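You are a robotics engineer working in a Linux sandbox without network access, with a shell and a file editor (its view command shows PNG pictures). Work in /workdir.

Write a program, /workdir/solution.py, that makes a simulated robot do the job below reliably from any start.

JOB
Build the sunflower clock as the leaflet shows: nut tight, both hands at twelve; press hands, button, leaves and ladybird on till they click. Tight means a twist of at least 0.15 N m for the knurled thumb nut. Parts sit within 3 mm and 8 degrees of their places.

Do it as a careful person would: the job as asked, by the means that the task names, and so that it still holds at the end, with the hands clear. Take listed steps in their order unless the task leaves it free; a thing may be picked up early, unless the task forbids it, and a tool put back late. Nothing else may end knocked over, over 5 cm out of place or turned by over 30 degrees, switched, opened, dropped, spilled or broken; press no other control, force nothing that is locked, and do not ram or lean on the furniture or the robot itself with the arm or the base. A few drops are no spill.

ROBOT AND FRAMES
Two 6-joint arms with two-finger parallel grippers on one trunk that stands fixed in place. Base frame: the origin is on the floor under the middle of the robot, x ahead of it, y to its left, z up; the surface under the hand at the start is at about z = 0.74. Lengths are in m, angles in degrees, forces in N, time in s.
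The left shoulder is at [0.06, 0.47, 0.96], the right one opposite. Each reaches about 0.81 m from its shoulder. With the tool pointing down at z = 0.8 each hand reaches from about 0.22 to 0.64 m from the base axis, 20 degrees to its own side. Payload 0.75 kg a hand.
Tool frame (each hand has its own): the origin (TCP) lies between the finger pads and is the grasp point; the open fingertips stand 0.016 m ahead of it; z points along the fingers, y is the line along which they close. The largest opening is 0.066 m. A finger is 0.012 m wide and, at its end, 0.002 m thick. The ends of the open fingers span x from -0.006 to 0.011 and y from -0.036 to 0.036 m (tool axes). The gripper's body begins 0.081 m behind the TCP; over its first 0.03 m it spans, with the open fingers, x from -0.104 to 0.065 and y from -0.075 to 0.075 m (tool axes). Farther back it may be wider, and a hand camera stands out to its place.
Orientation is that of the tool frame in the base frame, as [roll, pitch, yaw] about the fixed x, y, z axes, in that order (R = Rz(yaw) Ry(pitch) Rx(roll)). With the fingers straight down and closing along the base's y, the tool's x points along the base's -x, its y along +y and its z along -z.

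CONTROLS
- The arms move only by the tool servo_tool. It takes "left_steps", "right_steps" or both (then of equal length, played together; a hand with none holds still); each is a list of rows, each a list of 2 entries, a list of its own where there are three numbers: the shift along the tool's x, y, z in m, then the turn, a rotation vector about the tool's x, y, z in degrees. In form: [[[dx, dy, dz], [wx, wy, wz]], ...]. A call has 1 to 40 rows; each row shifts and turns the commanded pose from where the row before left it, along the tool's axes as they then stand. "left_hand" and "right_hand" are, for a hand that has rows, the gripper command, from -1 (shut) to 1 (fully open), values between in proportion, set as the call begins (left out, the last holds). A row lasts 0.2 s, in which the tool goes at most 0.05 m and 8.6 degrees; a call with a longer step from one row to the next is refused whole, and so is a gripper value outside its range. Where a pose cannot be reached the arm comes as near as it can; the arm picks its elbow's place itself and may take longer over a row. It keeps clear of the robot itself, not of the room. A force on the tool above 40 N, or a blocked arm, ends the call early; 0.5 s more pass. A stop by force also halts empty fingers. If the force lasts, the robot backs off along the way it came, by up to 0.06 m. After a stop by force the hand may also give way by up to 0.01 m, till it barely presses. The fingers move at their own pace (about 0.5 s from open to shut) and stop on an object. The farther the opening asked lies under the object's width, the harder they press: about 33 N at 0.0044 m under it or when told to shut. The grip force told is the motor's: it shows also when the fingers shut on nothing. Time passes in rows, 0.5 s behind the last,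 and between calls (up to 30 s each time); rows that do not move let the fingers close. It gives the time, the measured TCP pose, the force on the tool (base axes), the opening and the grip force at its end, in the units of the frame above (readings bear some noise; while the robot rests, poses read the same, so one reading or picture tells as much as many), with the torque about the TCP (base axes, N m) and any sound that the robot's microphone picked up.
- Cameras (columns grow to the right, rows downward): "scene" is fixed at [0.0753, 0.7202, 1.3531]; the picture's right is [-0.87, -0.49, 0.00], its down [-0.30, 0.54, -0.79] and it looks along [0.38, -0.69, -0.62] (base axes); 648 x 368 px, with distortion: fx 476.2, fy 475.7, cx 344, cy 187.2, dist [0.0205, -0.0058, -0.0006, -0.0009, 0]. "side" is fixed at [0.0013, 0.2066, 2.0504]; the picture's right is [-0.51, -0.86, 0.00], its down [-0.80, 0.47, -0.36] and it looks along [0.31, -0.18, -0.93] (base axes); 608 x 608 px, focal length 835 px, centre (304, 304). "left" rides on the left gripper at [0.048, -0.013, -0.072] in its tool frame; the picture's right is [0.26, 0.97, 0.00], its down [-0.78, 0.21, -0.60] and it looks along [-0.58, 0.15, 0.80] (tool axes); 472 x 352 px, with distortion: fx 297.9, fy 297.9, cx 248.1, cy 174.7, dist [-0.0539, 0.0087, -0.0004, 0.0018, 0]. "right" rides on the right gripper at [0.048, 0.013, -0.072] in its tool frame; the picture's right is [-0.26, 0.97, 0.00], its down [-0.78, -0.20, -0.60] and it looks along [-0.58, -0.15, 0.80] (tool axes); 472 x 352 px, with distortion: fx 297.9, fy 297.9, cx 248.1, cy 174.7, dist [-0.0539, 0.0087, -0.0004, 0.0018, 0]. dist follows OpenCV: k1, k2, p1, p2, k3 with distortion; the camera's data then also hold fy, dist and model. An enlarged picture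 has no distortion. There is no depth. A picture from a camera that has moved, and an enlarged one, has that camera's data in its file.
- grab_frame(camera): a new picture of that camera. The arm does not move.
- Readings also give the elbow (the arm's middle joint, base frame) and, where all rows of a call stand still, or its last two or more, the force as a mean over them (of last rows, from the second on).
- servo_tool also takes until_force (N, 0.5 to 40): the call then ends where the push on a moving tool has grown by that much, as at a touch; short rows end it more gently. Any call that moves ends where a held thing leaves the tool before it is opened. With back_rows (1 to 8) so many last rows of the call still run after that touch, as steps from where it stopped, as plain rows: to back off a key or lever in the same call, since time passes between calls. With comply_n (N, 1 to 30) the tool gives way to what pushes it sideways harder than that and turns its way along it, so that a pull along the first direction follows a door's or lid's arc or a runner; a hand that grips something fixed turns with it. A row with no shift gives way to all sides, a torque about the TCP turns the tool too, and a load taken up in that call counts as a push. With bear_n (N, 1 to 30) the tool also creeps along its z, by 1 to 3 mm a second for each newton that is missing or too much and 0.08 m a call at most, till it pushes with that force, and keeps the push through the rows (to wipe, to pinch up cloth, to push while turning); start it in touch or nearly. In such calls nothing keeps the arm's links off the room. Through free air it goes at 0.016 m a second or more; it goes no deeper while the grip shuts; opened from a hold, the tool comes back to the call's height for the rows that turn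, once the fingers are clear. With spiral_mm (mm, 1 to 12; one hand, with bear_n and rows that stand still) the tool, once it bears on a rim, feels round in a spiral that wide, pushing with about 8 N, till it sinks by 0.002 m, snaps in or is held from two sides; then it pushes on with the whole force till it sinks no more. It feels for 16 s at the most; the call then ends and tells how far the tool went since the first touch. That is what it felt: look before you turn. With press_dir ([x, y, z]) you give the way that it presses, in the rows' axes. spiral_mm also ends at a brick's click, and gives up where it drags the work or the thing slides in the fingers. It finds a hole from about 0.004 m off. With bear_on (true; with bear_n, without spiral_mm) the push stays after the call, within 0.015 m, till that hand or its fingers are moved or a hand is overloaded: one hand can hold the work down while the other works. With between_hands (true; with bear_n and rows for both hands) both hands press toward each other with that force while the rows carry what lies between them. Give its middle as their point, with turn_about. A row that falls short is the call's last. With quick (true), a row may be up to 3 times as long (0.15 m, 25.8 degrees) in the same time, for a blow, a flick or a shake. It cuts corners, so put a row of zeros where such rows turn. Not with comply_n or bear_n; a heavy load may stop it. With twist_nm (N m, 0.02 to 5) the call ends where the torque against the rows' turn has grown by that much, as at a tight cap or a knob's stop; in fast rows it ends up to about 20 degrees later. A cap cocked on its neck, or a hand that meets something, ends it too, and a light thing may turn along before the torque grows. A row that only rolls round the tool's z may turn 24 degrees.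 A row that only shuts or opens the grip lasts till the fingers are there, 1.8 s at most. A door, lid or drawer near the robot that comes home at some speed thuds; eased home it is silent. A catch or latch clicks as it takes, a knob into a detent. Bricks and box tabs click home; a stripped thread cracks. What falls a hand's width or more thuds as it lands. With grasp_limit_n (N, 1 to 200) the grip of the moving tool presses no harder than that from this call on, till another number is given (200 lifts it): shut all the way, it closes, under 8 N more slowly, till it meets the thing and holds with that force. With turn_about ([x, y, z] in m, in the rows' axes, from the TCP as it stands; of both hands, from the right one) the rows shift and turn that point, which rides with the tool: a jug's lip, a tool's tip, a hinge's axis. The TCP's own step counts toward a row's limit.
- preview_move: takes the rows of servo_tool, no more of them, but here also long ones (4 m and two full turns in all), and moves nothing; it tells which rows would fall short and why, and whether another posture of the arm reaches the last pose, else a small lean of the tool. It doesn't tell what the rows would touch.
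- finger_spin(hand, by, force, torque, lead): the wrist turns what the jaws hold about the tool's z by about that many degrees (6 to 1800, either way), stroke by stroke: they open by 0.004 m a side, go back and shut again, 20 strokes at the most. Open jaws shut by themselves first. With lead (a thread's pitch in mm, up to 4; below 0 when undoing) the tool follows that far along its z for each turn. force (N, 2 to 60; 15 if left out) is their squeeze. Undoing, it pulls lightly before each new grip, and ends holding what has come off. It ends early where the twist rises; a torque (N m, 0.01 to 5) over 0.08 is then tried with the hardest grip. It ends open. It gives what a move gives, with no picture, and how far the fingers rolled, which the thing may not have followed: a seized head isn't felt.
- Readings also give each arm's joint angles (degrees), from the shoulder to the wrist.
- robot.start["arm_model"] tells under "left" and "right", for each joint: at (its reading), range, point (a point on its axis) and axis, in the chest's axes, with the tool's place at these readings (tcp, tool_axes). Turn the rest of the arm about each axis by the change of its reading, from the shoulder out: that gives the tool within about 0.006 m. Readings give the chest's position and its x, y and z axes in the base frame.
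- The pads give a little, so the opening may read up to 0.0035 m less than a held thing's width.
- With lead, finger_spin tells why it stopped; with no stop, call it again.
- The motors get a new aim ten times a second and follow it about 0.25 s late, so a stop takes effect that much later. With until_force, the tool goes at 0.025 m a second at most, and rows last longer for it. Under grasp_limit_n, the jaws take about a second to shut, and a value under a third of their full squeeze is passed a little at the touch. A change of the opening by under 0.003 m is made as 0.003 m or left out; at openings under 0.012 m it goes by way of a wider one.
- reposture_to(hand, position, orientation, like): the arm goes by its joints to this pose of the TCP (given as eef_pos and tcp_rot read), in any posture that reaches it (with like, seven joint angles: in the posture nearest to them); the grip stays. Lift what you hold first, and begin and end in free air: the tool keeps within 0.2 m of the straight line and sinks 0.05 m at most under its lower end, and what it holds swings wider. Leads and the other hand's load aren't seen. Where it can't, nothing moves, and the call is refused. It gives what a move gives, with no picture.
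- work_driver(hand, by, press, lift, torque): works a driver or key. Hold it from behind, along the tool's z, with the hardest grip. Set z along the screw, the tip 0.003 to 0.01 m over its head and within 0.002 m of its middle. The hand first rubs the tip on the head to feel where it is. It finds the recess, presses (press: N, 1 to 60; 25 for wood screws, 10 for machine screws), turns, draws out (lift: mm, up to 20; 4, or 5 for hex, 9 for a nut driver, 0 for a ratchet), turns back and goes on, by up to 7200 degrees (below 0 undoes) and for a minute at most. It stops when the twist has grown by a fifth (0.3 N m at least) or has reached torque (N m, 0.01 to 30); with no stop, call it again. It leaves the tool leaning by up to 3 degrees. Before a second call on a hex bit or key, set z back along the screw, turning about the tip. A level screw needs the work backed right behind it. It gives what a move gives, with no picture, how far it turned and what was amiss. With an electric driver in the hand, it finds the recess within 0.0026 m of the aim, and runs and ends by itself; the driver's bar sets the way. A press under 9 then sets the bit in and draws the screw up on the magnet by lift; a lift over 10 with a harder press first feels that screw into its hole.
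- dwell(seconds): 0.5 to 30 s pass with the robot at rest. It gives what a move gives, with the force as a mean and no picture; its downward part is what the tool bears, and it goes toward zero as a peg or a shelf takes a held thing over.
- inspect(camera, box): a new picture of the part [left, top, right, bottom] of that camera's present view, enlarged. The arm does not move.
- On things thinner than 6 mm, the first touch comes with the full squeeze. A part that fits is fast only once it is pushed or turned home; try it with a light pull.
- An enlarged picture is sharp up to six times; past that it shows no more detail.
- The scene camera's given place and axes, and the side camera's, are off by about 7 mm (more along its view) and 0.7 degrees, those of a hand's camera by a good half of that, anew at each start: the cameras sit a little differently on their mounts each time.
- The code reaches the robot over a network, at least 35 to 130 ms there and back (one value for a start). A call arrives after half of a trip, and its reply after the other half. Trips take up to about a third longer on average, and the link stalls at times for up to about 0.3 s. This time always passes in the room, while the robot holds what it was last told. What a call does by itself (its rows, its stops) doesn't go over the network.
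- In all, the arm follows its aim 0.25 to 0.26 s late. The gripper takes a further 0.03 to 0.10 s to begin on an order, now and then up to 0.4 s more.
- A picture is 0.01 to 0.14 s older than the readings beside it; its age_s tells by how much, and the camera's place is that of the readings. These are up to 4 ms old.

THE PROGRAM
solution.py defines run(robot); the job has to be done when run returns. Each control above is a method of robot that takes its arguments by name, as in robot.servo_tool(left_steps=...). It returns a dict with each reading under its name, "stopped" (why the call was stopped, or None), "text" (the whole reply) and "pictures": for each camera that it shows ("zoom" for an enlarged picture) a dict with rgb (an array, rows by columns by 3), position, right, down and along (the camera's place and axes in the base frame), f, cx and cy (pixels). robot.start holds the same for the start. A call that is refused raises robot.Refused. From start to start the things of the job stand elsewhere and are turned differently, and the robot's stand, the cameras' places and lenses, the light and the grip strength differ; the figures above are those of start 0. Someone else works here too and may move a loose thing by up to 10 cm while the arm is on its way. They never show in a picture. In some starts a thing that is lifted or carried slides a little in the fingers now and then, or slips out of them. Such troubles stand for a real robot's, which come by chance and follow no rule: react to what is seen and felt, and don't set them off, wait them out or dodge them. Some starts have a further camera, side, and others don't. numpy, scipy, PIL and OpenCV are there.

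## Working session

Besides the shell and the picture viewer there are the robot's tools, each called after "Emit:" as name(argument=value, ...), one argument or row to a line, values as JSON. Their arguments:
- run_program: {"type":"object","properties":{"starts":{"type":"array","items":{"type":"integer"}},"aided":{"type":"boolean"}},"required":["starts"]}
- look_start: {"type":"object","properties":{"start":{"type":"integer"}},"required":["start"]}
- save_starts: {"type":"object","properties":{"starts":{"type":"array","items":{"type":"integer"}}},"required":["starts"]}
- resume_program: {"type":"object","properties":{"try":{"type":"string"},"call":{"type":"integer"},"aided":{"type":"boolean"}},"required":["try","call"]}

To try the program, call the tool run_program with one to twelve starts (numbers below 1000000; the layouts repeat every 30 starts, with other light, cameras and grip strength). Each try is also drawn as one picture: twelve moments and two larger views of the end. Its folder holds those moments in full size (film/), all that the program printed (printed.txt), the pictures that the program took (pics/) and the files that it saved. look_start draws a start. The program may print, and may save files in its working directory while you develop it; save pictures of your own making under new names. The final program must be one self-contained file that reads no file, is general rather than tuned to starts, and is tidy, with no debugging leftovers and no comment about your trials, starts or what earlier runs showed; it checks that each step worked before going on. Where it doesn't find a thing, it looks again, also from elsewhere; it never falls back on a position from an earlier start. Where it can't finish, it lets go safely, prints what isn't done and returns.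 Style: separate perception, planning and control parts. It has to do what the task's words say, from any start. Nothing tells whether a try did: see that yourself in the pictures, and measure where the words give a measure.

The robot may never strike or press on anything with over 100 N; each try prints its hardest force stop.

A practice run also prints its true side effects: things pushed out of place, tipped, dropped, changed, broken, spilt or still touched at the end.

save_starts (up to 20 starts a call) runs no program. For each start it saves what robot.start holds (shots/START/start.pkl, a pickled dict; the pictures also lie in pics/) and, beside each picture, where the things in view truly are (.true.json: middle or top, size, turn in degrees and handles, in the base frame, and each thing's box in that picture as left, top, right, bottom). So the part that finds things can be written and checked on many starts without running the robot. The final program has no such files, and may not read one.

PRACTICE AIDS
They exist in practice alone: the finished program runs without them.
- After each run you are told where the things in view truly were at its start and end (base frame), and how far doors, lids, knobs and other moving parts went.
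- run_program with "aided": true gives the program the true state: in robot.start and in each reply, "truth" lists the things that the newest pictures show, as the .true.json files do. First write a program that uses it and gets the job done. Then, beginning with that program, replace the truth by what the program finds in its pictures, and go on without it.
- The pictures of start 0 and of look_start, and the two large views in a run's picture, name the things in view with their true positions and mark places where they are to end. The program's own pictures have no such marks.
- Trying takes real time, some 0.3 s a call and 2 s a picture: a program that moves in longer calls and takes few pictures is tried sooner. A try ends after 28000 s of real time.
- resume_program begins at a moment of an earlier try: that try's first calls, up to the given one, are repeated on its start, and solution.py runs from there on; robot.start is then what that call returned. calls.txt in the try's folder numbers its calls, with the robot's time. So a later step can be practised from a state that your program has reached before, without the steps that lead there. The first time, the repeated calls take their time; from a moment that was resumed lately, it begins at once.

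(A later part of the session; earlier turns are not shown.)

View /workdir/tmp/m1.png

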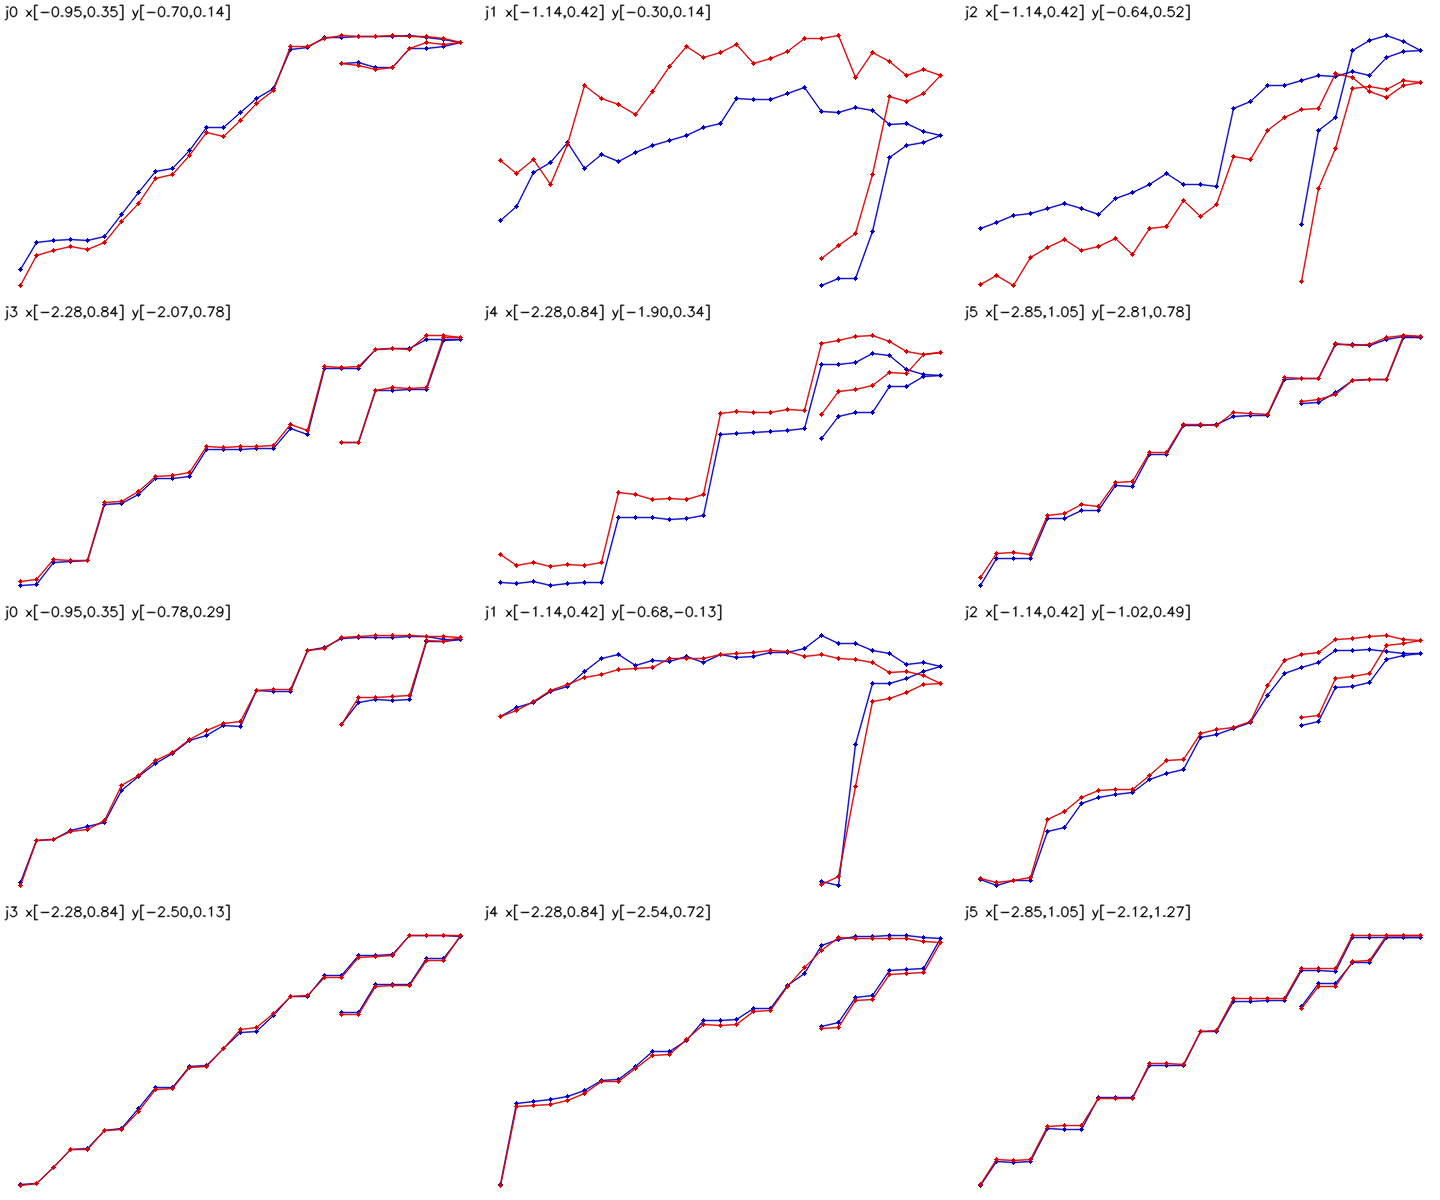

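```bash
cd /workdir && cat src/00_head.py
```

```text
"""Builds the sunflower clock with two arms.

The file has five parts: geometry, the kit's shapes, perception, planning and
control. Lengths are in metres and angles in radians unless a name says mm or
the value is passed through np.radians.
"""
import itertools
import time
from dataclasses import dataclass

import cv2
import numpy as np
from scipy.spatial import ConvexHull
from scipy.spatial.transform import Rotation

MM = 1e-3
DEG = np.pi / 180
TABLE_Z = 0.74
UP = np.array([0.0, 0.0, 1.0])


# =============================================================================
# Geometry
# =============================================================================

def pose_of(position=(0, 0, 0), rotation=np.eye(3)):
    pose = np.eye(4)
    pose[:3, :3], pose[:3, 3] = rotation, position
    return pose


def turn(vector):
    return cv2.Rodrigues(np.asarray(vector, float))[0]


def turn_vector(rotation):
    return Rotation.from_matrix(rotation[:3, :3]).as_rotvec()


def flat_pose(x, y, z=0.0, yaw=0.0):
    return pose_of((x, y, z), turn(UP * yaw))


def inverse(pose):
    return pose_of(-pose[:3, :3].T @ pose[:3, 3], pose[:3, :3].T)


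def apply(pose, points):
    return np.asarray(points) @ pose[:3, :3].T + pose[:3, 3]


def nudge(pose, step):
    """The pose shifted and turned along its own axes."""
    return pose @ pose_of(step[:3], turn(step[3:]))


def step_between(first, second):
    """The inverse of nudge."""
    relative = inverse(first) @ second
    return np.r_[relative[:3, 3], turn_vector(relative)]


def shifted(pose, shift):
    return pose_of(pose[:3, 3] + shift, pose[:3, :3])


def yaw_of(pose):
    return np.arctan2(pose[1, 0] - pose[0, 1], pose[0, 0] + pose[1, 1])


def tilt_of(pose):
    return np.arccos(np.clip(pose[2, 2], -1, 1))


def wrap(angle, period=2 * np.pi):
    return (angle + period / 2) % period - period / 2


def heading(angle):
    return np.array([np.cos(angle), np.sin(angle), 0.0])


def norm(vectors):
    return np.linalg.norm(vectors, axis=-1)


def unit(vectors):
    return vectors / np.maximum(norm(vectors), 1e-12)[..., None]


def circle(radius, sides=48, phase=0.0):
    angles = phase + np.arange(sides) * 2 * np.pi / sides
    return radius * np.c_[np.cos(angles), np.sin(angles)]


class Prism:
    """A flat shape of even thickness: an outline and holes, all counter-clockwise, in mm."""
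    CELL = 0.1 * MM

    def __init__(self, outline, holes, bottom, top):
        self.loops = [np.asarray(outline, float) * MM] + [np.asarray(h, float)[::-1] * MM for h in holes]
        self.bottom, self.top = bottom * MM, top * MM
        self.corner = self.loops[0].min(0) - MM
        self.raster = None

    def hull_points(self):
        return np.vstack([np.c_[self.loops[0], np.full(len(self.loops[0]), z)] for z in (self.bottom, self.top)])

    def edges(self, eye, spacing):
        """Points and tangents on the edges that show from the eye."""
        points, tangents = [], []
        for loop in self.loops:
            sides = np.roll(loop, -1, 0) - loop
            ends = np.cumsum(norm(sides))
            count = max(int(ends[-1] / spacing), 8)
            along = (np.arange(count) + 0.5) * ends[-1] / count
            side = np.searchsorted(ends, along)
            ways = unit(sides)
            flat = loop[side] + sides[side] - ways[side] * (ends[side] - along)[:, None]
            facing = ways[:, 1] * (eye[0] - loop[:, 0]) - ways[:, 0] * (eye[1] - loop[:, 1]) > 0
            for z, open_face in ((self.top, eye[2] > self.top), (self.bottom, eye[2] < self.bottom)):
                shown = facing[side] | open_face
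                points.append(np.c_[flat, np.full(count, z)][shown])
                tangents.append(np.c_[ways[side], np.zeros(count)][shown])
            before = np.roll(ways, 1, 0)
            convex = before[:, 0] * ways[:, 1] - before[:, 1] * ways[:, 0] > 0
            for corner in loop[convex & (facing != np.roll(facing, 1))]:
                slant = norm(eye[:2] - corner) / norm(eye - np.r_[corner, self.top])
                rungs = int((self.top - self.bottom) * slant / spacing)
                heights = self.bottom + (np.arange(rungs) + 0.5) / max(rungs, 1) * (self.top - self.bottom)
                points.append(np.c_[np.tile(corner, (rungs, 1)), heights])
                tangents.append(np.tile(UP, (rungs, 1)))
        return np.vstack(points), np.vstack(tangents)

    def contains(self, points):
        if self.raster is None:
            size = np.ceil((self.loops[0].max(0) + MM - self.corner) / self.CELL).astype(int)
            raster = np.zeros(size[::-1], np.uint8)
            cv2.fillPoly(raster, [np.int32((loop - self.corner) / self.CELL) for loop in self.loops], 1)
            self.raster = cv2.erode(raster, np.ones((3, 3), np.uint8)).astype(bool)
        cells = np.clip(((points[..., :2] - self.corner) / self.CELL).astype(int), 0,
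                        np.array(self.raster.shape[::-1]) - 1)
        return self.raster[cells[..., 1], cells[..., 0]]

    def hides(self, points, eye):
        return hides_within(self, points, eye, 14)


class Lathe:
    """An upright turned shape: (radius, height) pairs from the bottom up, in mm."""

    def __init__(self, profile, centre=(0, 0), creases=()):
        self.profile = np.asarray(profile, float) * MM
        self.centre = np.r_[centre, 0.0] * MM
        self.creases = creases
        self.bottom, self.top = self.profile[0, 1], self.profile[-1, 1]

    def hull_points(self):
        return np.vstack([np.c_[circle(r, 16), np.full(16, z)] for r, z in self.profile]) + self.centre

    def edges(self, eye, spacing):
        """Points and tangents on the outline, and on the marked creases, as seen from the eye."""
        eye = eye - self.centre
        bearing, away = np.arctan2(eye[1], eye[0]), np.hypot(*eye[:2])
        rise = np.diff(self.profile, axis=0)
        normals = np.vstack([[0, -1], unit(np.c_[rise[:, 1], -rise[:, 0]]), [0, 1]])
        points, tangents = [], []
        for index, (radius, z) in enumerate(self.profile):
            count = max(int(2 * np.pi * radius / spacing), 6)
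            angles = bearing + (np.arange(count) + 0.5) * 2 * np.pi / count
            below, above = (n[0] * (away * np.cos(angles - bearing) - radius) + n[1] * (eye[2] - z) > 0
                            for n in normals[index:index + 2])
            angles = angles[(below | above) if index in self.creases else (below != above)]
            points.append(np.c_[radius * np.cos(angles), radius * np.sin(angles), np.full(len(angles), z)])
            tangents.append(np.c_[-np.sin(angles), np.cos(angles), np.zeros(len(angles))])
        for (radius, z), (wider, higher), (out, up) in zip(self.profile, rise, normals[1:]):
            limb = (radius - up / max(out, 1e-9) * (eye[2] - z)) / max(away, 1e-9)
            if abs(limb) >= 1:
                continue
            for angle in (bearing - np.arccos(limb), bearing + np.arccos(limb)):
                start, way = radius * heading(angle) + z * UP, wider * heading(angle) + higher * UP
                count = int(norm(np.cross(way, unit(eye - start))) / spacing + 0.5)
                points.append(start + np.outer((np.arange(count) + 0.5) / max(count, 1), way))
                tangents.append(np.tile(unit(way), (count, 1)))
        return np.vstack(points) + self.centre, np.vstack(tangents)

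    def contains(self, points):
        radius = np.interp(points[..., 2], self.profile[:, 1], self.profile[:, 0])
        return norm(points[..., :2] - self.centre[:2]) < radius - 0.08 * MM

    def hides(self, points, eye):
        return hides_within(self, points, eye, 24)


def hides_within(solid, points, eye, probes):
    """Whether the lines from the points to the eye pass through an upright solid."""
    rays = eye - points
    climb = np.where(np.abs(rays[:, 2]) < 1e-9, 1e-9, rays[:, 2])
    enter, leave = np.sort(np.clip(np.c_[solid.bottom - points[:, 2], solid.top - points[:, 2]]
                                   / climb[:, None], 0, 1), axis=1).T
    shares = enter[:, None] + np.outer(leave - enter, np.linspace(0.02, 0.98, probes))
    return solid.contains(points[:, None] + shares[..., None] * rays[:, None]).any(1) & (leave - enter > 1e-5)


class Block:
    """A convex shape given by its corners in mm; it only ever hides other things."""

    def __init__(self, corners):
        self.corners = np.asarray(corners, float) * MM
        self.planes = np.unique(ConvexHull(self.corners).equations.round(6), axis=0)

    def hull_points(self):
        return self.corners

    def edges(self, eye, spacing):
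        return np.zeros((0, 3)), np.zeros((0, 3))

    def hides(self, points, eye):
        outside = points @ self.planes[:, :3].T + self.planes[:, 3]
        rate = (eye - points) @ self.planes[:, :3].T
        crossing = -outside / np.where(np.abs(rate) < 1e-12, 1e-12, rate)
        return (np.where(rate < 0, crossing, 0).max(1).clip(0) < np.where(rate >= 0, crossing, 1).min(1).clip(None, 1))
```

```bash
cd /workdir && cat src/20_track.py src/30_kin.py
```

```text
# =============================================================================
# Perception: fitting shapes to the edges in pictures
# =============================================================================

class Frame:
    """A pose relative to a parent frame. With a slack (mm and degrees along its own axes) a fit may change it."""

    def __init__(self, local, parent=None, slack=None):
        self.local, self.prior, self.parent = local.copy(), local.copy(), parent
        self.slack = None if slack is None else np.asarray(slack, float) * np.repeat([MM, DEG], 3)

    def world(self):
        return self.local if self.parent is None else self.parent.world() @ self.local

    def chain(self):
        return [self] + (self.parent.chain() if self.parent else [])


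@dataclass(eq=False)
class Body:
    """Solids that ride on a frame. A body that is not tracked only hides others."""
    name: str
    solids: list
    frame: Frame
    tracked: bool = True


class View:
    """An enlarged picture, which has no distortion, and the frame of the camera that took it."""

    def __init__(self, picture, frame):
        self.rgb = np.asarray(picture['rgb'])
        self.image = cv2.GaussianBlur(self.rgb.astype(np.float32), (0, 0), 0.7)
        self.focal = float(picture['f'])
        self.centre = np.array([picture['cx'], picture['cy']], float) - 0.5
        self.size = np.array(self.rgb.shape[1::-1])
        self.frame = frame

    def project(self, points):
        local = apply(inverse(self.frame.world()), points)
        return self.centre + self.focal * local[..., :2] / np.maximum(local[..., 2:], 1e-3)

    def on_plane(self, pixels, z):
        pose = self.frame.world()
        pixels = np.atleast_2d(pixels)
        rays = np.c_[(pixels - self.centre) / self.focal, np.ones(len(pixels))] @ pose[:3, :3].T
        return pose[:3, 3] + rays * ((z - pose[2, 3]) / np.minimum(rays[:, 2], -1e-3))[:, None]

    def inside(self, pixels, margin=0):
        return ((pixels >= margin) & (pixels <= self.size - 1 - margin)).all(-1)

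    def scale_at(self, point):
        """Pixels per metre."""
        return self.focal / max(norm(point - self.frame.world()[:3, 3]), 0.03)

    def sample(self, pixels):
        pixels = np.ascontiguousarray(pixels, np.float32)
        return cv2.remap(self.image, pixels[..., 0], pixels[..., 1], cv2.INTER_LINEAR, borderMode=cv2.BORDER_REPLICATE)


def hidden(points, eye, bodies):
    """Which of the world points the bodies hide from the eye."""
    result = np.zeros(len(points), bool)
    for body in bodies:
        to_body = inverse(body.frame.world())
        local, local_eye = apply(to_body, points), apply(to_body, eye)
        for solid in body.solids:
            result |= solid.hides(local, local_eye)
    return result


class Outline:
    """The edge points of one body that one view shows, and where the picture has them."""
    SPACING = 4.0
    MIN_CONTRAST = 3.5

    def __init__(self, view, body, scene):
        self.view, self.body = view, body
        pose, eye = body.frame.world(), view.frame.world()[:3, 3]
        self.scale = view.scale_at(pose[:3, 3])
        spacing = max(self.SPACING / self.scale, 0.3 * MM)
        edges = [solid.edges(apply(inverse(pose), eye), spacing) for solid in body.solids]
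        points, tangents = (np.vstack(e) for e in zip(*edges))
        world = apply(pose, points)
        self.kept = np.flatnonzero(view.inside(view.project(world), 3))
        self.kept = self.kept[~hidden(world[self.kept], eye, scene)]
        self.points, self.tangents = points[self.kept], tangents[self.kept]
        self.targets = self.normals = self.found = None

    def projected(self):
        pose = self.body.frame.world()
        pixels = self.view.project(apply(pose, self.points))
        ways = unit(self.view.project(apply(pose, self.points + 1e-4 * self.tangents)) - pixels)
        return pixels, ways[:, ::-1] * [1, -1]

    def search(self, reach):
        """Looks along each normal, so many pixels far, for the nearest clear edge that runs the right way."""
        pixels, self.normals = self.projected()
        offsets = np.arange(-np.ceil(reach) - 2, np.ceil(reach) + 2.1, 0.5)
        lines = pixels[:, None] + offsets[None, :, None] * self.normals[:, None]
        sideways = 1.2 * (self.normals[:, ::-1] * [1, -1])[:, None]
        left, middle, right = (self.view.sample(lines + k * sideways) for k in (-1, 0, 1))
        profile = (left + middle + right) / 3
        across = norm(profile[:, 4:] - profile[:, :-4]) / 2
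        lengthwise = norm(right - left)[:, 2:-2] / 2.4
        offsets = offsets[2:-2]
        before, peak, after = across[:, :-2], across[:, 1:-1], across[:, 2:]
        good = (peak >= before) & (peak > after) & (peak > self.MIN_CONTRAST) & (lengthwise[:, 1:-1] < 0.6 * peak + 1)
        merit = good * np.sqrt(np.minimum(peak, 30)) * np.exp(-(offsets[1:-1] / reach) ** 2)
        rows, best = np.arange(len(pixels)), merit.argmax(1)
        before, peak, after = before[rows, best], peak[rows, best], after[rows, best]
        offset = offsets[1:-1][best] + 0.25 * (before - after) / np.minimum(before - 2 * peak + after, -1e-6)
        self.found = merit[rows, best] > 0
        self.targets = pixels + np.where(self.found, offset, 0)[:, None] * self.normals

    def residuals(self):
        pixels = self.view.project(apply(self.body.frame.world(), self.points))
        return ((self.targets - pixels) * self.normals).sum(1)

    def jacobians(self):
        """For each free frame, how far a step of it moves the points along their normals, in pixels."""
        camera = self.view.frame.world()
        world = apply(self.body.frame.world(), self.points)
        local = apply(inverse(camera), world)
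        depth = local[:, 2:]
        pull = np.c_[self.normals, -(self.normals * local[:, :2]).sum(1, keepdims=True) / depth]
        pull = pull * self.view.focal / depth @ camera[:3, :3].T
        on_body, on_camera = self.body.frame.chain(), self.view.frame.chain()
        for frame in on_body + on_camera:
            sign = (frame in on_body) - (frame in on_camera)
            if sign and frame.slack is not None:
                pose = frame.world()
                yield frame, sign * np.c_[pull @ pose[:3, :3], np.cross(world - pose[:3, 3], pull) @ pose[:3, :3]]

    def noise(self):
        """How far off, in pixels, a rightly matched point may lie."""
        return np.hypot(0.5, 0.05 * MM * self.scale)

    def matches(self):
        return self.found & (np.abs(self.residuals()) < 2 * self.noise())

    def best_shift(self, reach):
        """The shift in the picture, up to reach pixels, that lays the most points on edges, and its merit."""
        pixels, normals = self.projected()
        shrink = max(1.0, reach / 20)
        every = max(1, len(pixels) // 160)
        pixels, normals = (pixels[::every] + 0.5) / shrink - 0.5, normals[::every]
        span = int(np.ceil(reach / shrink))
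        fields = edge_fields(self.view, round(shrink, 1), span)
        bins = np.round(np.arctan2(normals[:, 1], normals[:, 0]) / np.pi * len(fields)).astype(int) % len(fields)
        cells = np.clip(np.round(pixels).astype(int), 0, np.array(fields[0].shape[::-1]) - 2 * span - 1)
        total = sum(fields[b][y:y + 2 * span + 1, x:x + 2 * span + 1] for b, (x, y) in zip(bins, cells)) / len(bins)
        grid = np.arange(-span, span + 1) / span
        total = total * (1 - 0.1 * (grid[:, None] ** 2 + grid ** 2))
        y, x = np.unravel_index(total.argmax(), total.shape)
        return (np.array([x, y]) - span) * shrink, float(total.max())


def edge_fields(view, shrink, border):
    """For eight directions, how clearly each pixel of the shrunk picture lies on an edge across that direction."""
    cache = view.__dict__.setdefault('fields', {})
    if (shrink, border) not in cache:
        image = cv2.resize(view.image, None, fx=1 / shrink, fy=1 / shrink, interpolation=cv2.INTER_AREA)
        image = cv2.GaussianBlur(image, (0, 0), 0.8)
        dx, dy = (cv2.Sobel(image, cv2.CV_32F, a, 1 - a, scale=1 / 8) for a in (1, 0))
        xx, xy, yy = (dx * dx).sum(2), (dx * dy).sum(2), (dy * dy).sum(2)
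        fields = []
        for angle in np.arange(8) * np.pi / 8:
            across = np.cos(angle) ** 2 * xx + np.sin(2 * angle) * xy + np.sin(angle) ** 2 * yy
            field = across / (xx + yy + 1) * np.sqrt(np.maximum(across, 0) / (xx + yy + 150))
            fields.append(np.pad(np.float32(field), border))
        cache[shrink, border] = fields
    return cache[shrink, border]


def solve_step(outlines, frames, softness):
    """One robust Gauss-Newton step on the free frames; returns their covariance."""
    slot = {frame: slice(6 * k, 6 * k + 6) for k, frame in enumerate(frames)}
    stiffness = np.concatenate([frame.slack for frame in frames]) ** -2.0
    normal = np.diag(stiffness)
    gradient = -stiffness * np.concatenate([step_between(frame.prior, frame.local) for frame in frames])
    for outline in outlines:
        residuals = outline.residuals()
        spread = max(outline.noise(), softness)
        weights = outline.found / (1 + (residuals / (1.5 * spread)) ** 2) ** 2 / (2 * spread) ** 2
        rows = np.zeros((len(residuals), len(gradient)))
        for frame, block in outline.jacobians():
            rows[:, slot[frame]] = block
        normal += rows.T @ (rows * weights[:, None])
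        gradient += rows.T @ (weights * residuals)
    covariance = np.linalg.inv(normal)
    step = covariance @ gradient
    for frame in frames:
        frame.local = nudge(frame.local, step[slot[frame]])
    for frame in frames:
        frame.covariance = covariance[slot[frame], slot[frame]]


def outlines_of(views, scene):
    outlines = [Outline(view, body, scene) for view in views for body in scene if body.tracked]
    return [outline for outline in outlines if len(outline.points) >= 6]


def free_frames(outlines):
    frames = [frame for o in outlines for frame in o.body.frame.chain() + o.view.frame.chain()]
    return [frame for frame in dict.fromkeys(frames) if frame.slack is not None]


def refine(views, scene, reaches=(8, 5, 3, 2)):
    """Moves the free frames until the bodies' edges lie on those in the views. Returns the outlines."""
    outlines = []
    for reach in reaches:
        outlines = outlines_of(views, scene)
        if not outlines:
            break
        for outline in outlines:
            outline.search(max(reach, 3 * outline.noise()))
        for softness in (reach / 2, reach / 3, reach / 4):
            solve_step(outlines, free_frames(outlines), softness)
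    return outlines


def catch(view, body, scene, reach):
    """Brings a body within a pixel or two of where the view shows it, from up to reach pixels off."""
    outline = Outline(view, body, scene)
    if len(outline.points) < 6:
        return 0.0
    shift, merit = outline.best_shift(reach)
    pixels, outline.normals = outline.projected()
    outline.targets, outline.found = pixels + shift, np.ones(len(pixels), bool)
    for _ in range(3):
        solve_step([outline], free_frames([outline]), max(norm(shift), 4.0))
    return merit


def agreement(outlines, body=None):
    """The share of a body's visible edge points that the pictures bear out, and their number."""
    matches = [o.matches() for o in outlines if body in (None, o.body)]
    matches = np.concatenate(matches) if matches else np.zeros(0)
    return (float(matches.mean()) if len(matches) else 0.0), len(matches)


# =============================================================================
# Planning: the arm's kinematics
# =============================================================================

class Kinematics:
    """One arm's six joints, from the model that the robot gives."""

    def __init__(self, model, chest):
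        self.real = [k for k, axis in enumerate(model['axis']) if any(axis)]
        self.zero = np.radians(model['at'])[self.real]
        self.limits = np.radians(model['range'])[self.real]
        self.points = apply(chest, np.array(model['point'])[self.real])
        self.axes = unit(np.array(model['axis'])[self.real]) @ chest[:3, :3].T
        self.tool = chest @ pose_of(model['tcp'], Rotation.from_matrix(np.array(model['tool_axes']).T).as_matrix())
        self.shoulder = self.points[1]

    def forward(self, joints):
        """The tool's pose, its Jacobian in base axes, and the joints' places."""
        pose, points, axes = np.eye(4), [], []
        for point, axis, angle in zip(self.points, self.axes, joints - self.zero):
            points.append(apply(pose, point))
            axes.append(pose[:3, :3] @ axis)
            rotation = turn(axis * angle)
            pose = pose @ pose_of(point - rotation @ point, rotation)
        pose, points, axes = pose @ self.tool, np.array(points), np.array(axes)
        return pose, np.vstack([np.cross(axes, pose[:3, 3] - points).T, axes.T]), points

    def solve(self, target, joints):
        """The joints nearest to the given ones that reach the target, or None."""
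        for _ in range(40):
            pose, jacobian, _ = self.forward(joints)
            error = np.r_[target[:3, 3] - pose[:3, 3], turn_vector(target[:3, :3] @ pose[:3, :3].T)]
            if norm(error) < 1e-6:
                return joints
            step = np.linalg.solve(jacobian.T @ jacobian + 1e-5 * np.eye(6), jacobian.T @ error)
            joints = np.clip(joints + step * min(1, 0.5 / max(np.abs(step).max(), 1e-9)), *self.limits.T)
        return None
```

```bash
cd /workdir && cat dev/xbase.py dev/params.py dev/P.json dev/lg.py dev/mont.py dev/an.py; ls runs dev
```

```text
import numpy as np, pickle, time, cv2
from scipy.spatial.transform import Rotation as Rot
LOG=[]
class X:
    def __init__(s,robot):
        s.r=robot; s.last=robot.start; s.log=[('start',{},robot.start)]
    def call(s,name,**kw):
        t=time.time(); r=getattr(s.r,name)(**kw); r=dict(r); r['_dt']=time.time()-t
        if 'left_eef_pos' in r: s.last=r
        q=dict(r)
        if 'pictures' in q: q['pictures']={k:{a:(b if a!='rgb' else cv2.imencode('.png',b[...,::-1])[1]) for a,b in v.items()} for k,v in r['pictures'].items()}
        s.log.append((name,kw,q)); return r
    def pose(s,h):
        return np.array(s.last[h+'_eef_pos']),Rot.from_euler('xyz',s.last[h+'_tcp_rot'],degrees=True).as_matrix()
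    def rows(s,p0,R0,p1,R1,step=0.04,ang=8):
        w=Rot.from_matrix(R0.T@R1).as_rotvec()
        n=int(max(1,np.ceil(np.linalg.norm(p1-p0)/step),np.ceil(np.degrees(np.linalg.norm(w))/ang)))
        out=[];R=R0
        for i in range(n):
            out.append([(R.T@(p1-p0)/n).tolist(),np.degrees(w/n).tolist()]); R=R@Rot.from_rotvec(w/n).as_matrix()
        return out
    def go(s,h,p,R=None,**kw):
        p0,R0=s.pose(h)
        if R is None: R=R0
        return s.call('servo_tool',**{h+'_steps':s.rows(p0,R0,np.array(p,float),R,step=kw.pop('step',0.04))},**kw)
    def save(s):
        s.log[0]=('start',{},{k:v for k,v in s.log[0][2].items() if k!='pictures'})
        pickle.dump(s.log,open('log.pkl','wb'))
def down(yaw=0,tilt=0):
    return Rot.from_euler('z',yaw,degrees=True).as_matrix()@Rot.from_euler('y',-tilt,degrees=True).as_matrix()@np.diag([-1.,1,-1])
def proj(c,P):
    P=np.atleast_2d(P)-np.array(c['position']); x=P@np.array(c['right']); y=P@np.array(c['down']); z=P@np.array(c['along'])
    a,b=x/z,y/z; d=c.get('dist')
    if d is not None:
        r2=a*a+b*b; k=1+d[0]*r2+d[1]*r2*r2
        a,b=a*k+2*d[2]*a*b+d[3]*(r2+2*a*a), b*k+d[2]*(r2+2*b*b)+2*d[3]*a*b
    return np.c_[c['f']*a+c['cx'],c.get('fy',c['f'])*b+c['cy']]
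def zbox(c,uv,z):
    H,W=c['rgb'].shape[:2]; w,h=W/z,H/z
    l=np.clip(uv[0]-w/2,0,W-w); t=np.clip(uv[1]-h/2,0,H-h)
    return [int(round(v)) for v in (l,t,l+w,t+h)]
class JA:
    "arm with tracked command"
    def __init__(s,x,h):
        s.x=x; s.h=h; st=x.r.start
        s.k=Kinematics(st['arm_model'][h],pose_of(st['chest position'],np.array(st['chest axes']).T)); s.cmd=s.read(); s.q=s.k.solve(s.cmd,s.k.zero)
    def read(s): p,R=s.x.pose(s.h); return pose_of(p,R)
    def to(s,T,step=0.04,extra=[],**kw):
        rows=[]
        for t in (T if isinstance(T,list) else [T]):
            rows+=s.x.rows(s.cmd[:3,3],s.cmd[:3,:3],t[:3,3],t[:3,:3],step=step); s.cmd=t.copy()
            q=s.k.solve(t,s.q); s.q=q if q is not None else s.q
        r=s.x.call('servo_tool',**{s.h+'_steps':rows+extra},**kw); s.x.log[-1][1]['_qcmd']=s.q.copy(); s.x.log[-1][1]['_cmd']=s.cmd.copy(); return r
    def toq(s,q,**kw): return s.to([s.k.forward(a)[0] for a in q] if isinstance(q,list) else s.k.forward(q)[0],**kw)
def fixed_shots(x,T):
    for cam in ('scene','side'):
        r=x.call('grab_frame',camera=cam); c=r['pictures'][cam]
        for t in r['truth']: T[t['name']]=t
        for n,t in list(T.items())[:10]:
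            uv=proj(c,t['centre'])[0]
            d=np.linalg.norm(np.array(t['centre'])-c['position']); px=max(t['size'])*c['f']/d*1.1+12
            x.call('inspect',camera=cam,box=zbox(c,uv,min(6,c['rgb'].shape[0]/px))); x.log[-1][1]['_name']=n
P0=dict(
 # stalk
 head_r=45.3, stem_w=15.0, stem_l=160.0, plate=22.0, boss_w=13.5, boss_top=43.0, boss_side=4.5, boss_roof=4.7, boss_up=13.5, boss_dn=13.5,
 brass_r=4.0, brass_top=65.0, hour_r=2.9, hour_top=77.0, min_r=2.1, min_top=87.0, pin_r=1.4, pin_top=95.0, pin_tip=0.6,
 peg1=113.0, peg2=145.0, peg_r=3.5, peg_sh=6.5, peg_h=9.0, peg_tip=1.6,
 # rings
 ring_t=10.5, key_w=14.8, key_side=5.3, key_roof=5.4, key_up=15.7, key_dn=12.8,
 o_tip=82.0, o_u1=74.0,o_v1=7.0,o_u2=61.0,o_v2=11.7,o_u3=50.0,o_v3=12.6,o_u4=38.0,o_v4=9.5,
 dial_t=10.5, y_tip=74.0,y_u1=66.9,y_v1=6.4,y_u2=57.0,y_v2=10.8,y_u3=46.5,
 disc_r=27.8, disc_hole=4.8, disc_t=11.5, nut_r=12.7, nut_hole=4.6, nut_t=9.5,
 hub_r=9.0, hand_t=9.0, bar=4.5, barb=7.3, barb_l=15.0, neck_l=17.0, hour_l=41.0, minute_l=64.0, hour_hole=3.15, minute_hole=2.45,
 leaf_hub=10.2, leaf_hole=3.8, leaf_hub_t=11.5, leaf_t=10.0, leaf_l=68.5, l_v0=5.5,l_v1=11.0,l_v2=14.3,l_v3=15.7,l_v4=14.0,l_v5=10.3,l_v6=5.5,
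 b_r=7.5,b_h=8.5,b_r1=6.5,b_r2=3.75,b_top=13.3, bug_r=11.5,bug_h=10.0,bug_r1=9.9,bug_r2=5.75,bug_top=18.0)
def build(p):
    class A: pass
    a=A(); a.__dict__.update(p)
    def rot(pts,ang): return np.asarray(pts)@turn(UP*ang)[:2,:2].T
    def flower(half,phase,shared):
        petal=[(u,-v) for u,v in half[:0:-1]]+list(half)
        if shared: petal=petal[:-1]
        return np.vstack([rot(petal,phase+k*30*DEG) for k in range(12)])
    def house(w,side,roof,up,dn): return [(-w,-dn),(w,-dn),(w,side),(roof,up),(-roof,up),(-w,side)]
    def arc(r,a0,a1,n): t=np.linspace(a0,a1,n); return r*np.c_[np.cos(t),np.sin(t)]
    key=house(a.key_w,a.key_side,a.key_roof,a.key_up,a.key_dn)
    n=np.arcsin(a.stem_w/a.head_r)
    plate=np.vstack([[(-a.stem_w,-a.stem_l),(a.stem_w,-a.stem_l)],arc(a.head_r,-np.pi/2+n,1.5*np.pi-n,64)])
    def peg(y): return Lathe([(a.peg_r,a.plate),(a.peg_r,a.plate+a.peg_sh),(a.peg_tip,a.plate+a.peg_h)],(0,-y))
    def hand(l,hole):
        n=np.arcsin(a.bar/a.hub_r)
        o=np.vstack([[(a.bar,l-a.neck_l),(a.barb,l-a.barb_l),(0,l),(-a.barb,l-a.barb_l),(-a.bar,l-a.neck_l)],arc(a.hub_r,np.pi/2+n,2.5*np.pi-n,32)])
        return [Prism(o,[circle(hole,24)],0,a.hand_t)]
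    def dome(r,h,r1,r2,top): return [Lathe([(r,0),(r,h),(r1,h+(top-h)*0.5),(r2,h+(top-h)*0.866),(0.2,top)])]
    us=[8.5,15.5,23,34,45,54,61.5]; vs=[getattr(a,f'l_v{i}') for i in range(7)]
    leaf=[(u,-v) for u,v in zip(us,vs)]+[(a.leaf_l,0)]+list(zip(us,vs))[::-1]
    return dict(
     stalk=[Prism(plate,[],0,a.plate),Prism(house(a.boss_w,a.boss_side,a.boss_roof,a.boss_up,a.boss_dn),[],a.plate,a.boss_top),
        Lathe([(a.brass_r,a.boss_top),(a.brass_r,a.brass_top)]),Lathe([(a.hour_r,a.brass_top),(a.hour_r,a.hour_top)]),Lathe([(a.min_r,a.hour_top),(a.min_r,a.min_top)]),
        Lathe([(a.pin_r,a.min_top),(a.pin_r,a.pin_top-1.5),(a.pin_tip,a.pin_top)]),peg(a.peg1),peg(a.peg2)],
     ring=[Prism(flower([(a.o_tip,0),(a.o_u1,a.o_v1),(a.o_u2,a.o_v2),(a.o_u3,a.o_v3),(a.o_u4,a.o_v4)],15*DEG,False),[key],0,a.ring_t)],
     dial=[Prism(flower([(a.y_tip,0),(a.y_u1,a.y_v1),(a.y_u2,a.y_v2),(a.y_u3,a.y_u3*np.tan(15*DEG))],0,True),[key],0,a.dial_t)],
     disc=[Prism(circle(a.disc_r,64),[circle(a.disc_hole,24)],0,a.disc_t)],
     nut=[Prism(circle(a.nut_r,48),[circle(a.nut_hole,24)],0,a.nut_t)],
     hour=hand(a.hour_l,a.hour_hole), minute=hand(a.minute_l,a.minute_hole),
     button=dome(a.b_r,a.b_h,a.b_r1,a.b_r2,a.b_top), ladybird=dome(a.bug_r,a.bug_h,a.bug_r1,a.bug_r2,a.bug_top),
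     leaves=[Prism(circle(a.leaf_hub,32),[circle(a.leaf_hole,24)],0,a.leaf_hub_t)]+[Prism(rot(leaf,k*DEG),[],0,a.leaf_t) for k in (10,190)])
NAMES={'clock stalk':'stalk','large petal ring':'ring','numbered petal ring':'dial','seed disc':'disc','knurled thumb nut':'nut','short hour hand':'hour','long minute hand':'minute','centre button':'button','leaf pair':'leaves','foam ladybird':'ladybird'}
OFF={'stalk':57.3,'hour':-16.0,'minute':-27.5}
def truth_pose(t):
    n=NAMES[t['name']]
    return flat_pose(*t['centre'][:2],t['foot_top_z'][0],t['yaw']*DEG)@flat_pose(0,OFF.get(n,0)*MM)
def campose(c):
    R=np.c_[c['right'],c['down'],c['along']]; u,_,v=np.linalg.svd(R); return pose_of(c['position'],u@v)
def draw(view,outlines,z=2):
    im=cv2.resize(view.rgb[...,::-1],None,fx=z,fy=z,interpolation=cv2.INTER_CUBIC)
    for o in outlines:
        if o.view is not view: continue
        px=o.projected()[0]; m=o.matches() if o.found is not None else np.zeros(len(px),bool)
        for p,k in zip(px,m): cv2.circle(im,tuple(np.int32(((p+0.5)*z-0.5)*8)),8,(0,255,0) if k else (255,0,255),-1,cv2.LINE_AA,3)
    return im
{"head_r": 46.81835070277132, "stem_w": 14.954837327972854, "stem_l": 159.99562403276664, "plate": 21.520947006268386, "boss_w": 13.960024731097803, "boss_top": 41.34189368446952, "boss_side": 4.971180044434563, "boss_roof": 5.817548186174248, "boss_up": 14.071359614522972, "boss_dn": 11.996598204654035, "brass_r": 3.8500910900259036, "brass_top": 63.980192747329305, "hour_r": 2.667125741547079, "hour_top": 77.78327307283224, "min_r": 1.9325234653050147, "min_top": 88.17499912538953, "pin_r": 1.3087572948396562, "pin_top": 94.41195760806576, "pin_tip": 0.8145077599164263, "peg1": 112.02332262608422, "peg2": 144.07118395905653, "peg_r": 2.931736966605192, "peg_sh": 7.279545313431304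, "peg_h": 9.312263913554188, "peg_tip": 1.4393201505111521, "ring_t": 10.558662576627722, "key_w": 14.790681969358966, "key_side": 5.292510983087918, "key_roof": 5.3397588960126345, "key_up": 15.797588174802652, "key_dn": 12.814311909048582, "o_tip": 81.92747933473498, "o_u1": 72.84268369844003, "o_v1": 7.416845970308898, "o_u2": 60.70437856921727, "o_v2": 11.667663327240186, "o_u3": 49.30590260116451, "o_v3": 12.42066376809975, "o_u4": 38.34808718123309, "o_v4": 9.593689607652301, "dial_t": 10.555336250398348, "y_tip": 73.94321258901853, "y_u1": 65.74525742737866, "y_v1": 7.474821691630694, "y_u2": 54.828366211892806, "y_v2": 11.653442326950756, "y_u3": 45.96878627757522, "disc_r": 27.893024812783374, "disc_hole": 4.684094679565045, "disc_t": 11.611958207941958, "nut_r": 12.863212691438974, "nut_hole": 4.533878527593037, "nut_t": 9.571219783984825, "hub_r": 8.92154244932351, "hand_t": 8.94246277736603, "bar": 4.490294021801807, "barb": 7.472616374375161, "barb_l": 14.980520452322544, "neck_l": 16.879306424170952, "hour_l": 40.89785031454306, "minute_l": 63.9287767107777, "hour_hole": 3.024180347346184, "minute_hole": 2.312378538562177, "leaf_hub": 10.44540805646696, "leaf_hole": 3.6602440986824303, "leaf_hub_t": 11.59738542149787, "leaf_t": 11.664483677323755, "leaf_l": 69.06442416400301, "l_v0": 4.6068343103942935, "l_v1": 10.495093361957103, "l_v2": 14.134921222031483, "l_v3": 15.899405631088023, "l_v4": 13.861995240054297, "l_v5": 10.068585413543873, "l_v6": 5.797671116467068, "b_r": 7.467985406612597, "b_h": 8.348149578910478, "b_r1": 5.720967548592252, "b_r2": 2.771347305856602, "b_top": 14.678209987220907, "bug_r": 11.579512965999838, "bug_h": 9.315204620264021, "bug_r1": 10.155013908196597, "bug_r2": 6.692922436731248, "bug_top": 17.567155224487582}import pickle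, cv2, numpy as np
def load(run):
    L=pickle.load(open(f'/workdir/runs/{run}/log.pkl','rb'))
    for n,kw,r in L:
        for c in r.get('pictures',{}).values():
            if c['rgb'].ndim<3: c['rgb']=cv2.imdecode(c['rgb'],1)[...,::-1].copy()
    return L
import sys, cv2, numpy as np
def montage(ims, cols, out, w=None):
    ims=[cv2.imread(i) if isinstance(i,str) else i for i in ims]
    if w: ims=[cv2.resize(i,(w,int(i.shape[0]*w/i.shape[1])),interpolation=cv2.INTER_AREA if w<i.shape[1] else cv2.INTER_CUBIC) for i in ims]
    H=max(i.shape[0] for i in ims); W=max(i.shape[1] for i in ims)
    rows=(len(ims)+cols-1)//cols
    M=np.zeros((rows*H,cols*W,3),np.uint8)
    for k,i in enumerate(ims):
        M[k//cols*H:k//cols*H+i.shape[0],k%cols*W:k%cols*W+i.shape[1]]=i
    cv2.imwrite(out,M)
if __name__=='__main__':
    montage(sys.argv[4:],int(sys.argv[2]),sys.argv[1],int(sys.argv[3]) or None)
import sys,json; sys.path.insert(0,'/workdir/dev')
from lg import *; from mont import montage
for f in ('src/00_head.py','src/20_track.py','src/30_kin.py','dev/params.py'): exec(open('/workdir/'+f).read())
np.set_printoptions(precision=2,suppress=True,linewidth=200)
P=dict(P0); P.update(json.load(open('/workdir/dev/P.json'))); S=build(P)
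U=np.repeat([MM,DEG],3)
def world(L):
    T={NAMES[t['name']]:t for n,kw,r in L[:30] for t in r.get('truth',[]) if t['name'] in NAMES}
    bodies={n:Body(n,S[n],Frame(truth_pose(t),slack=[.3,.4,1e-3,1e-3,1e-3,.3])) for n,t in T.items()}; views=[]
    for cam in ('scene','side'):
        pics=[(NAMES[kw['_name']],r['pictures']['zoom']) for n,kw,r in L if n=='inspect' and kw['camera']==cam and kw.get('_name') in NAMES]
        F=Frame(campose(pics[0][1]),slack=[7,7,10,.7,.7,.7]); V={n:View(c,F) for n,c in pics}
        big=[n for n in ('stalk','ring','dial') if n in V]; saved={n:b.frame.slack for n,b in bodies.items()}
        for b in bodies.values(): b.frame.slack=None
        for n in big: catch(V[n],bodies[n],[bodies[n]],70)
        o=refine([V[n] for n in big],list(bodies.values()),(20,12,8,5))
        for n,b in bodies.items(): b.frame.slack=saved[n]
        o=refine(list(V.values()),list(bodies.values()),(10,5))
        if agreement(o)[0]>0.5: views+=list(V.values())
    refine(views,list(bodies.values()),(3,2))
    for b in bodies.values(): b.frame.slack=None
    return bodies
def kin(L,h):
    st=L[0][2]; return Kinematics(st['arm_model'][h],pose_of(st['chest position'],np.array(st['chest axes']).T))
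def readpose(r,h): return pose_of(r[h+'_eef_pos'],Rotation.from_euler('xyz',r[h+'_tcp_rot'],degrees=True).as_matrix())
def plot(series,cols,out,w=480,h=300):
    ims=[]
    for title,curves in series:
        im=np.full((h,w,3),255,np.uint8); A=np.vstack([np.c_[c[0],c[1]] for c in curves]); lo,hi=A.min(0),A.max(0); hi=np.maximum(hi,lo+1e-6)
        for c,col in zip(curves,[(200,0,0),(0,0,220),(0,150,0),(0,150,200),(150,0,150),(0,0,0)]):
            p=np.int32((np.c_[c[0],c[1]]-lo)/(hi-lo)*[w-40,-(h-50)]+[20,h-15])
            if len(c)<3: cv2.polylines(im,[p],False,col,1,cv2.LINE_AA)
            for q in p: cv2.circle(im,tuple(q),2,col,-1)
        cv2.putText(im,f'{title} x[{lo[0]:.2f},{hi[0]:.2f}] y[{lo[1]:.2f},{hi[1]:.2f}]',(4,16),0,0.45,(0,0,0),1,cv2.LINE_AA); ims.append(im)
    montage(ims,cols,out)
dev:
P.json
a4.py
an.py
cal1.py
cal2.py
e1.py
e2.py
e3.py
e4.py
lg.py
mont.py
params.py
xbase.py

runs:
002_start1
004_start0
005_start0
006_start0
006_start10
006_start14
006_start22
006_start27
006_start3
006_start7
006_start8
007_start0
008_start0
009_start0
009_start8
```

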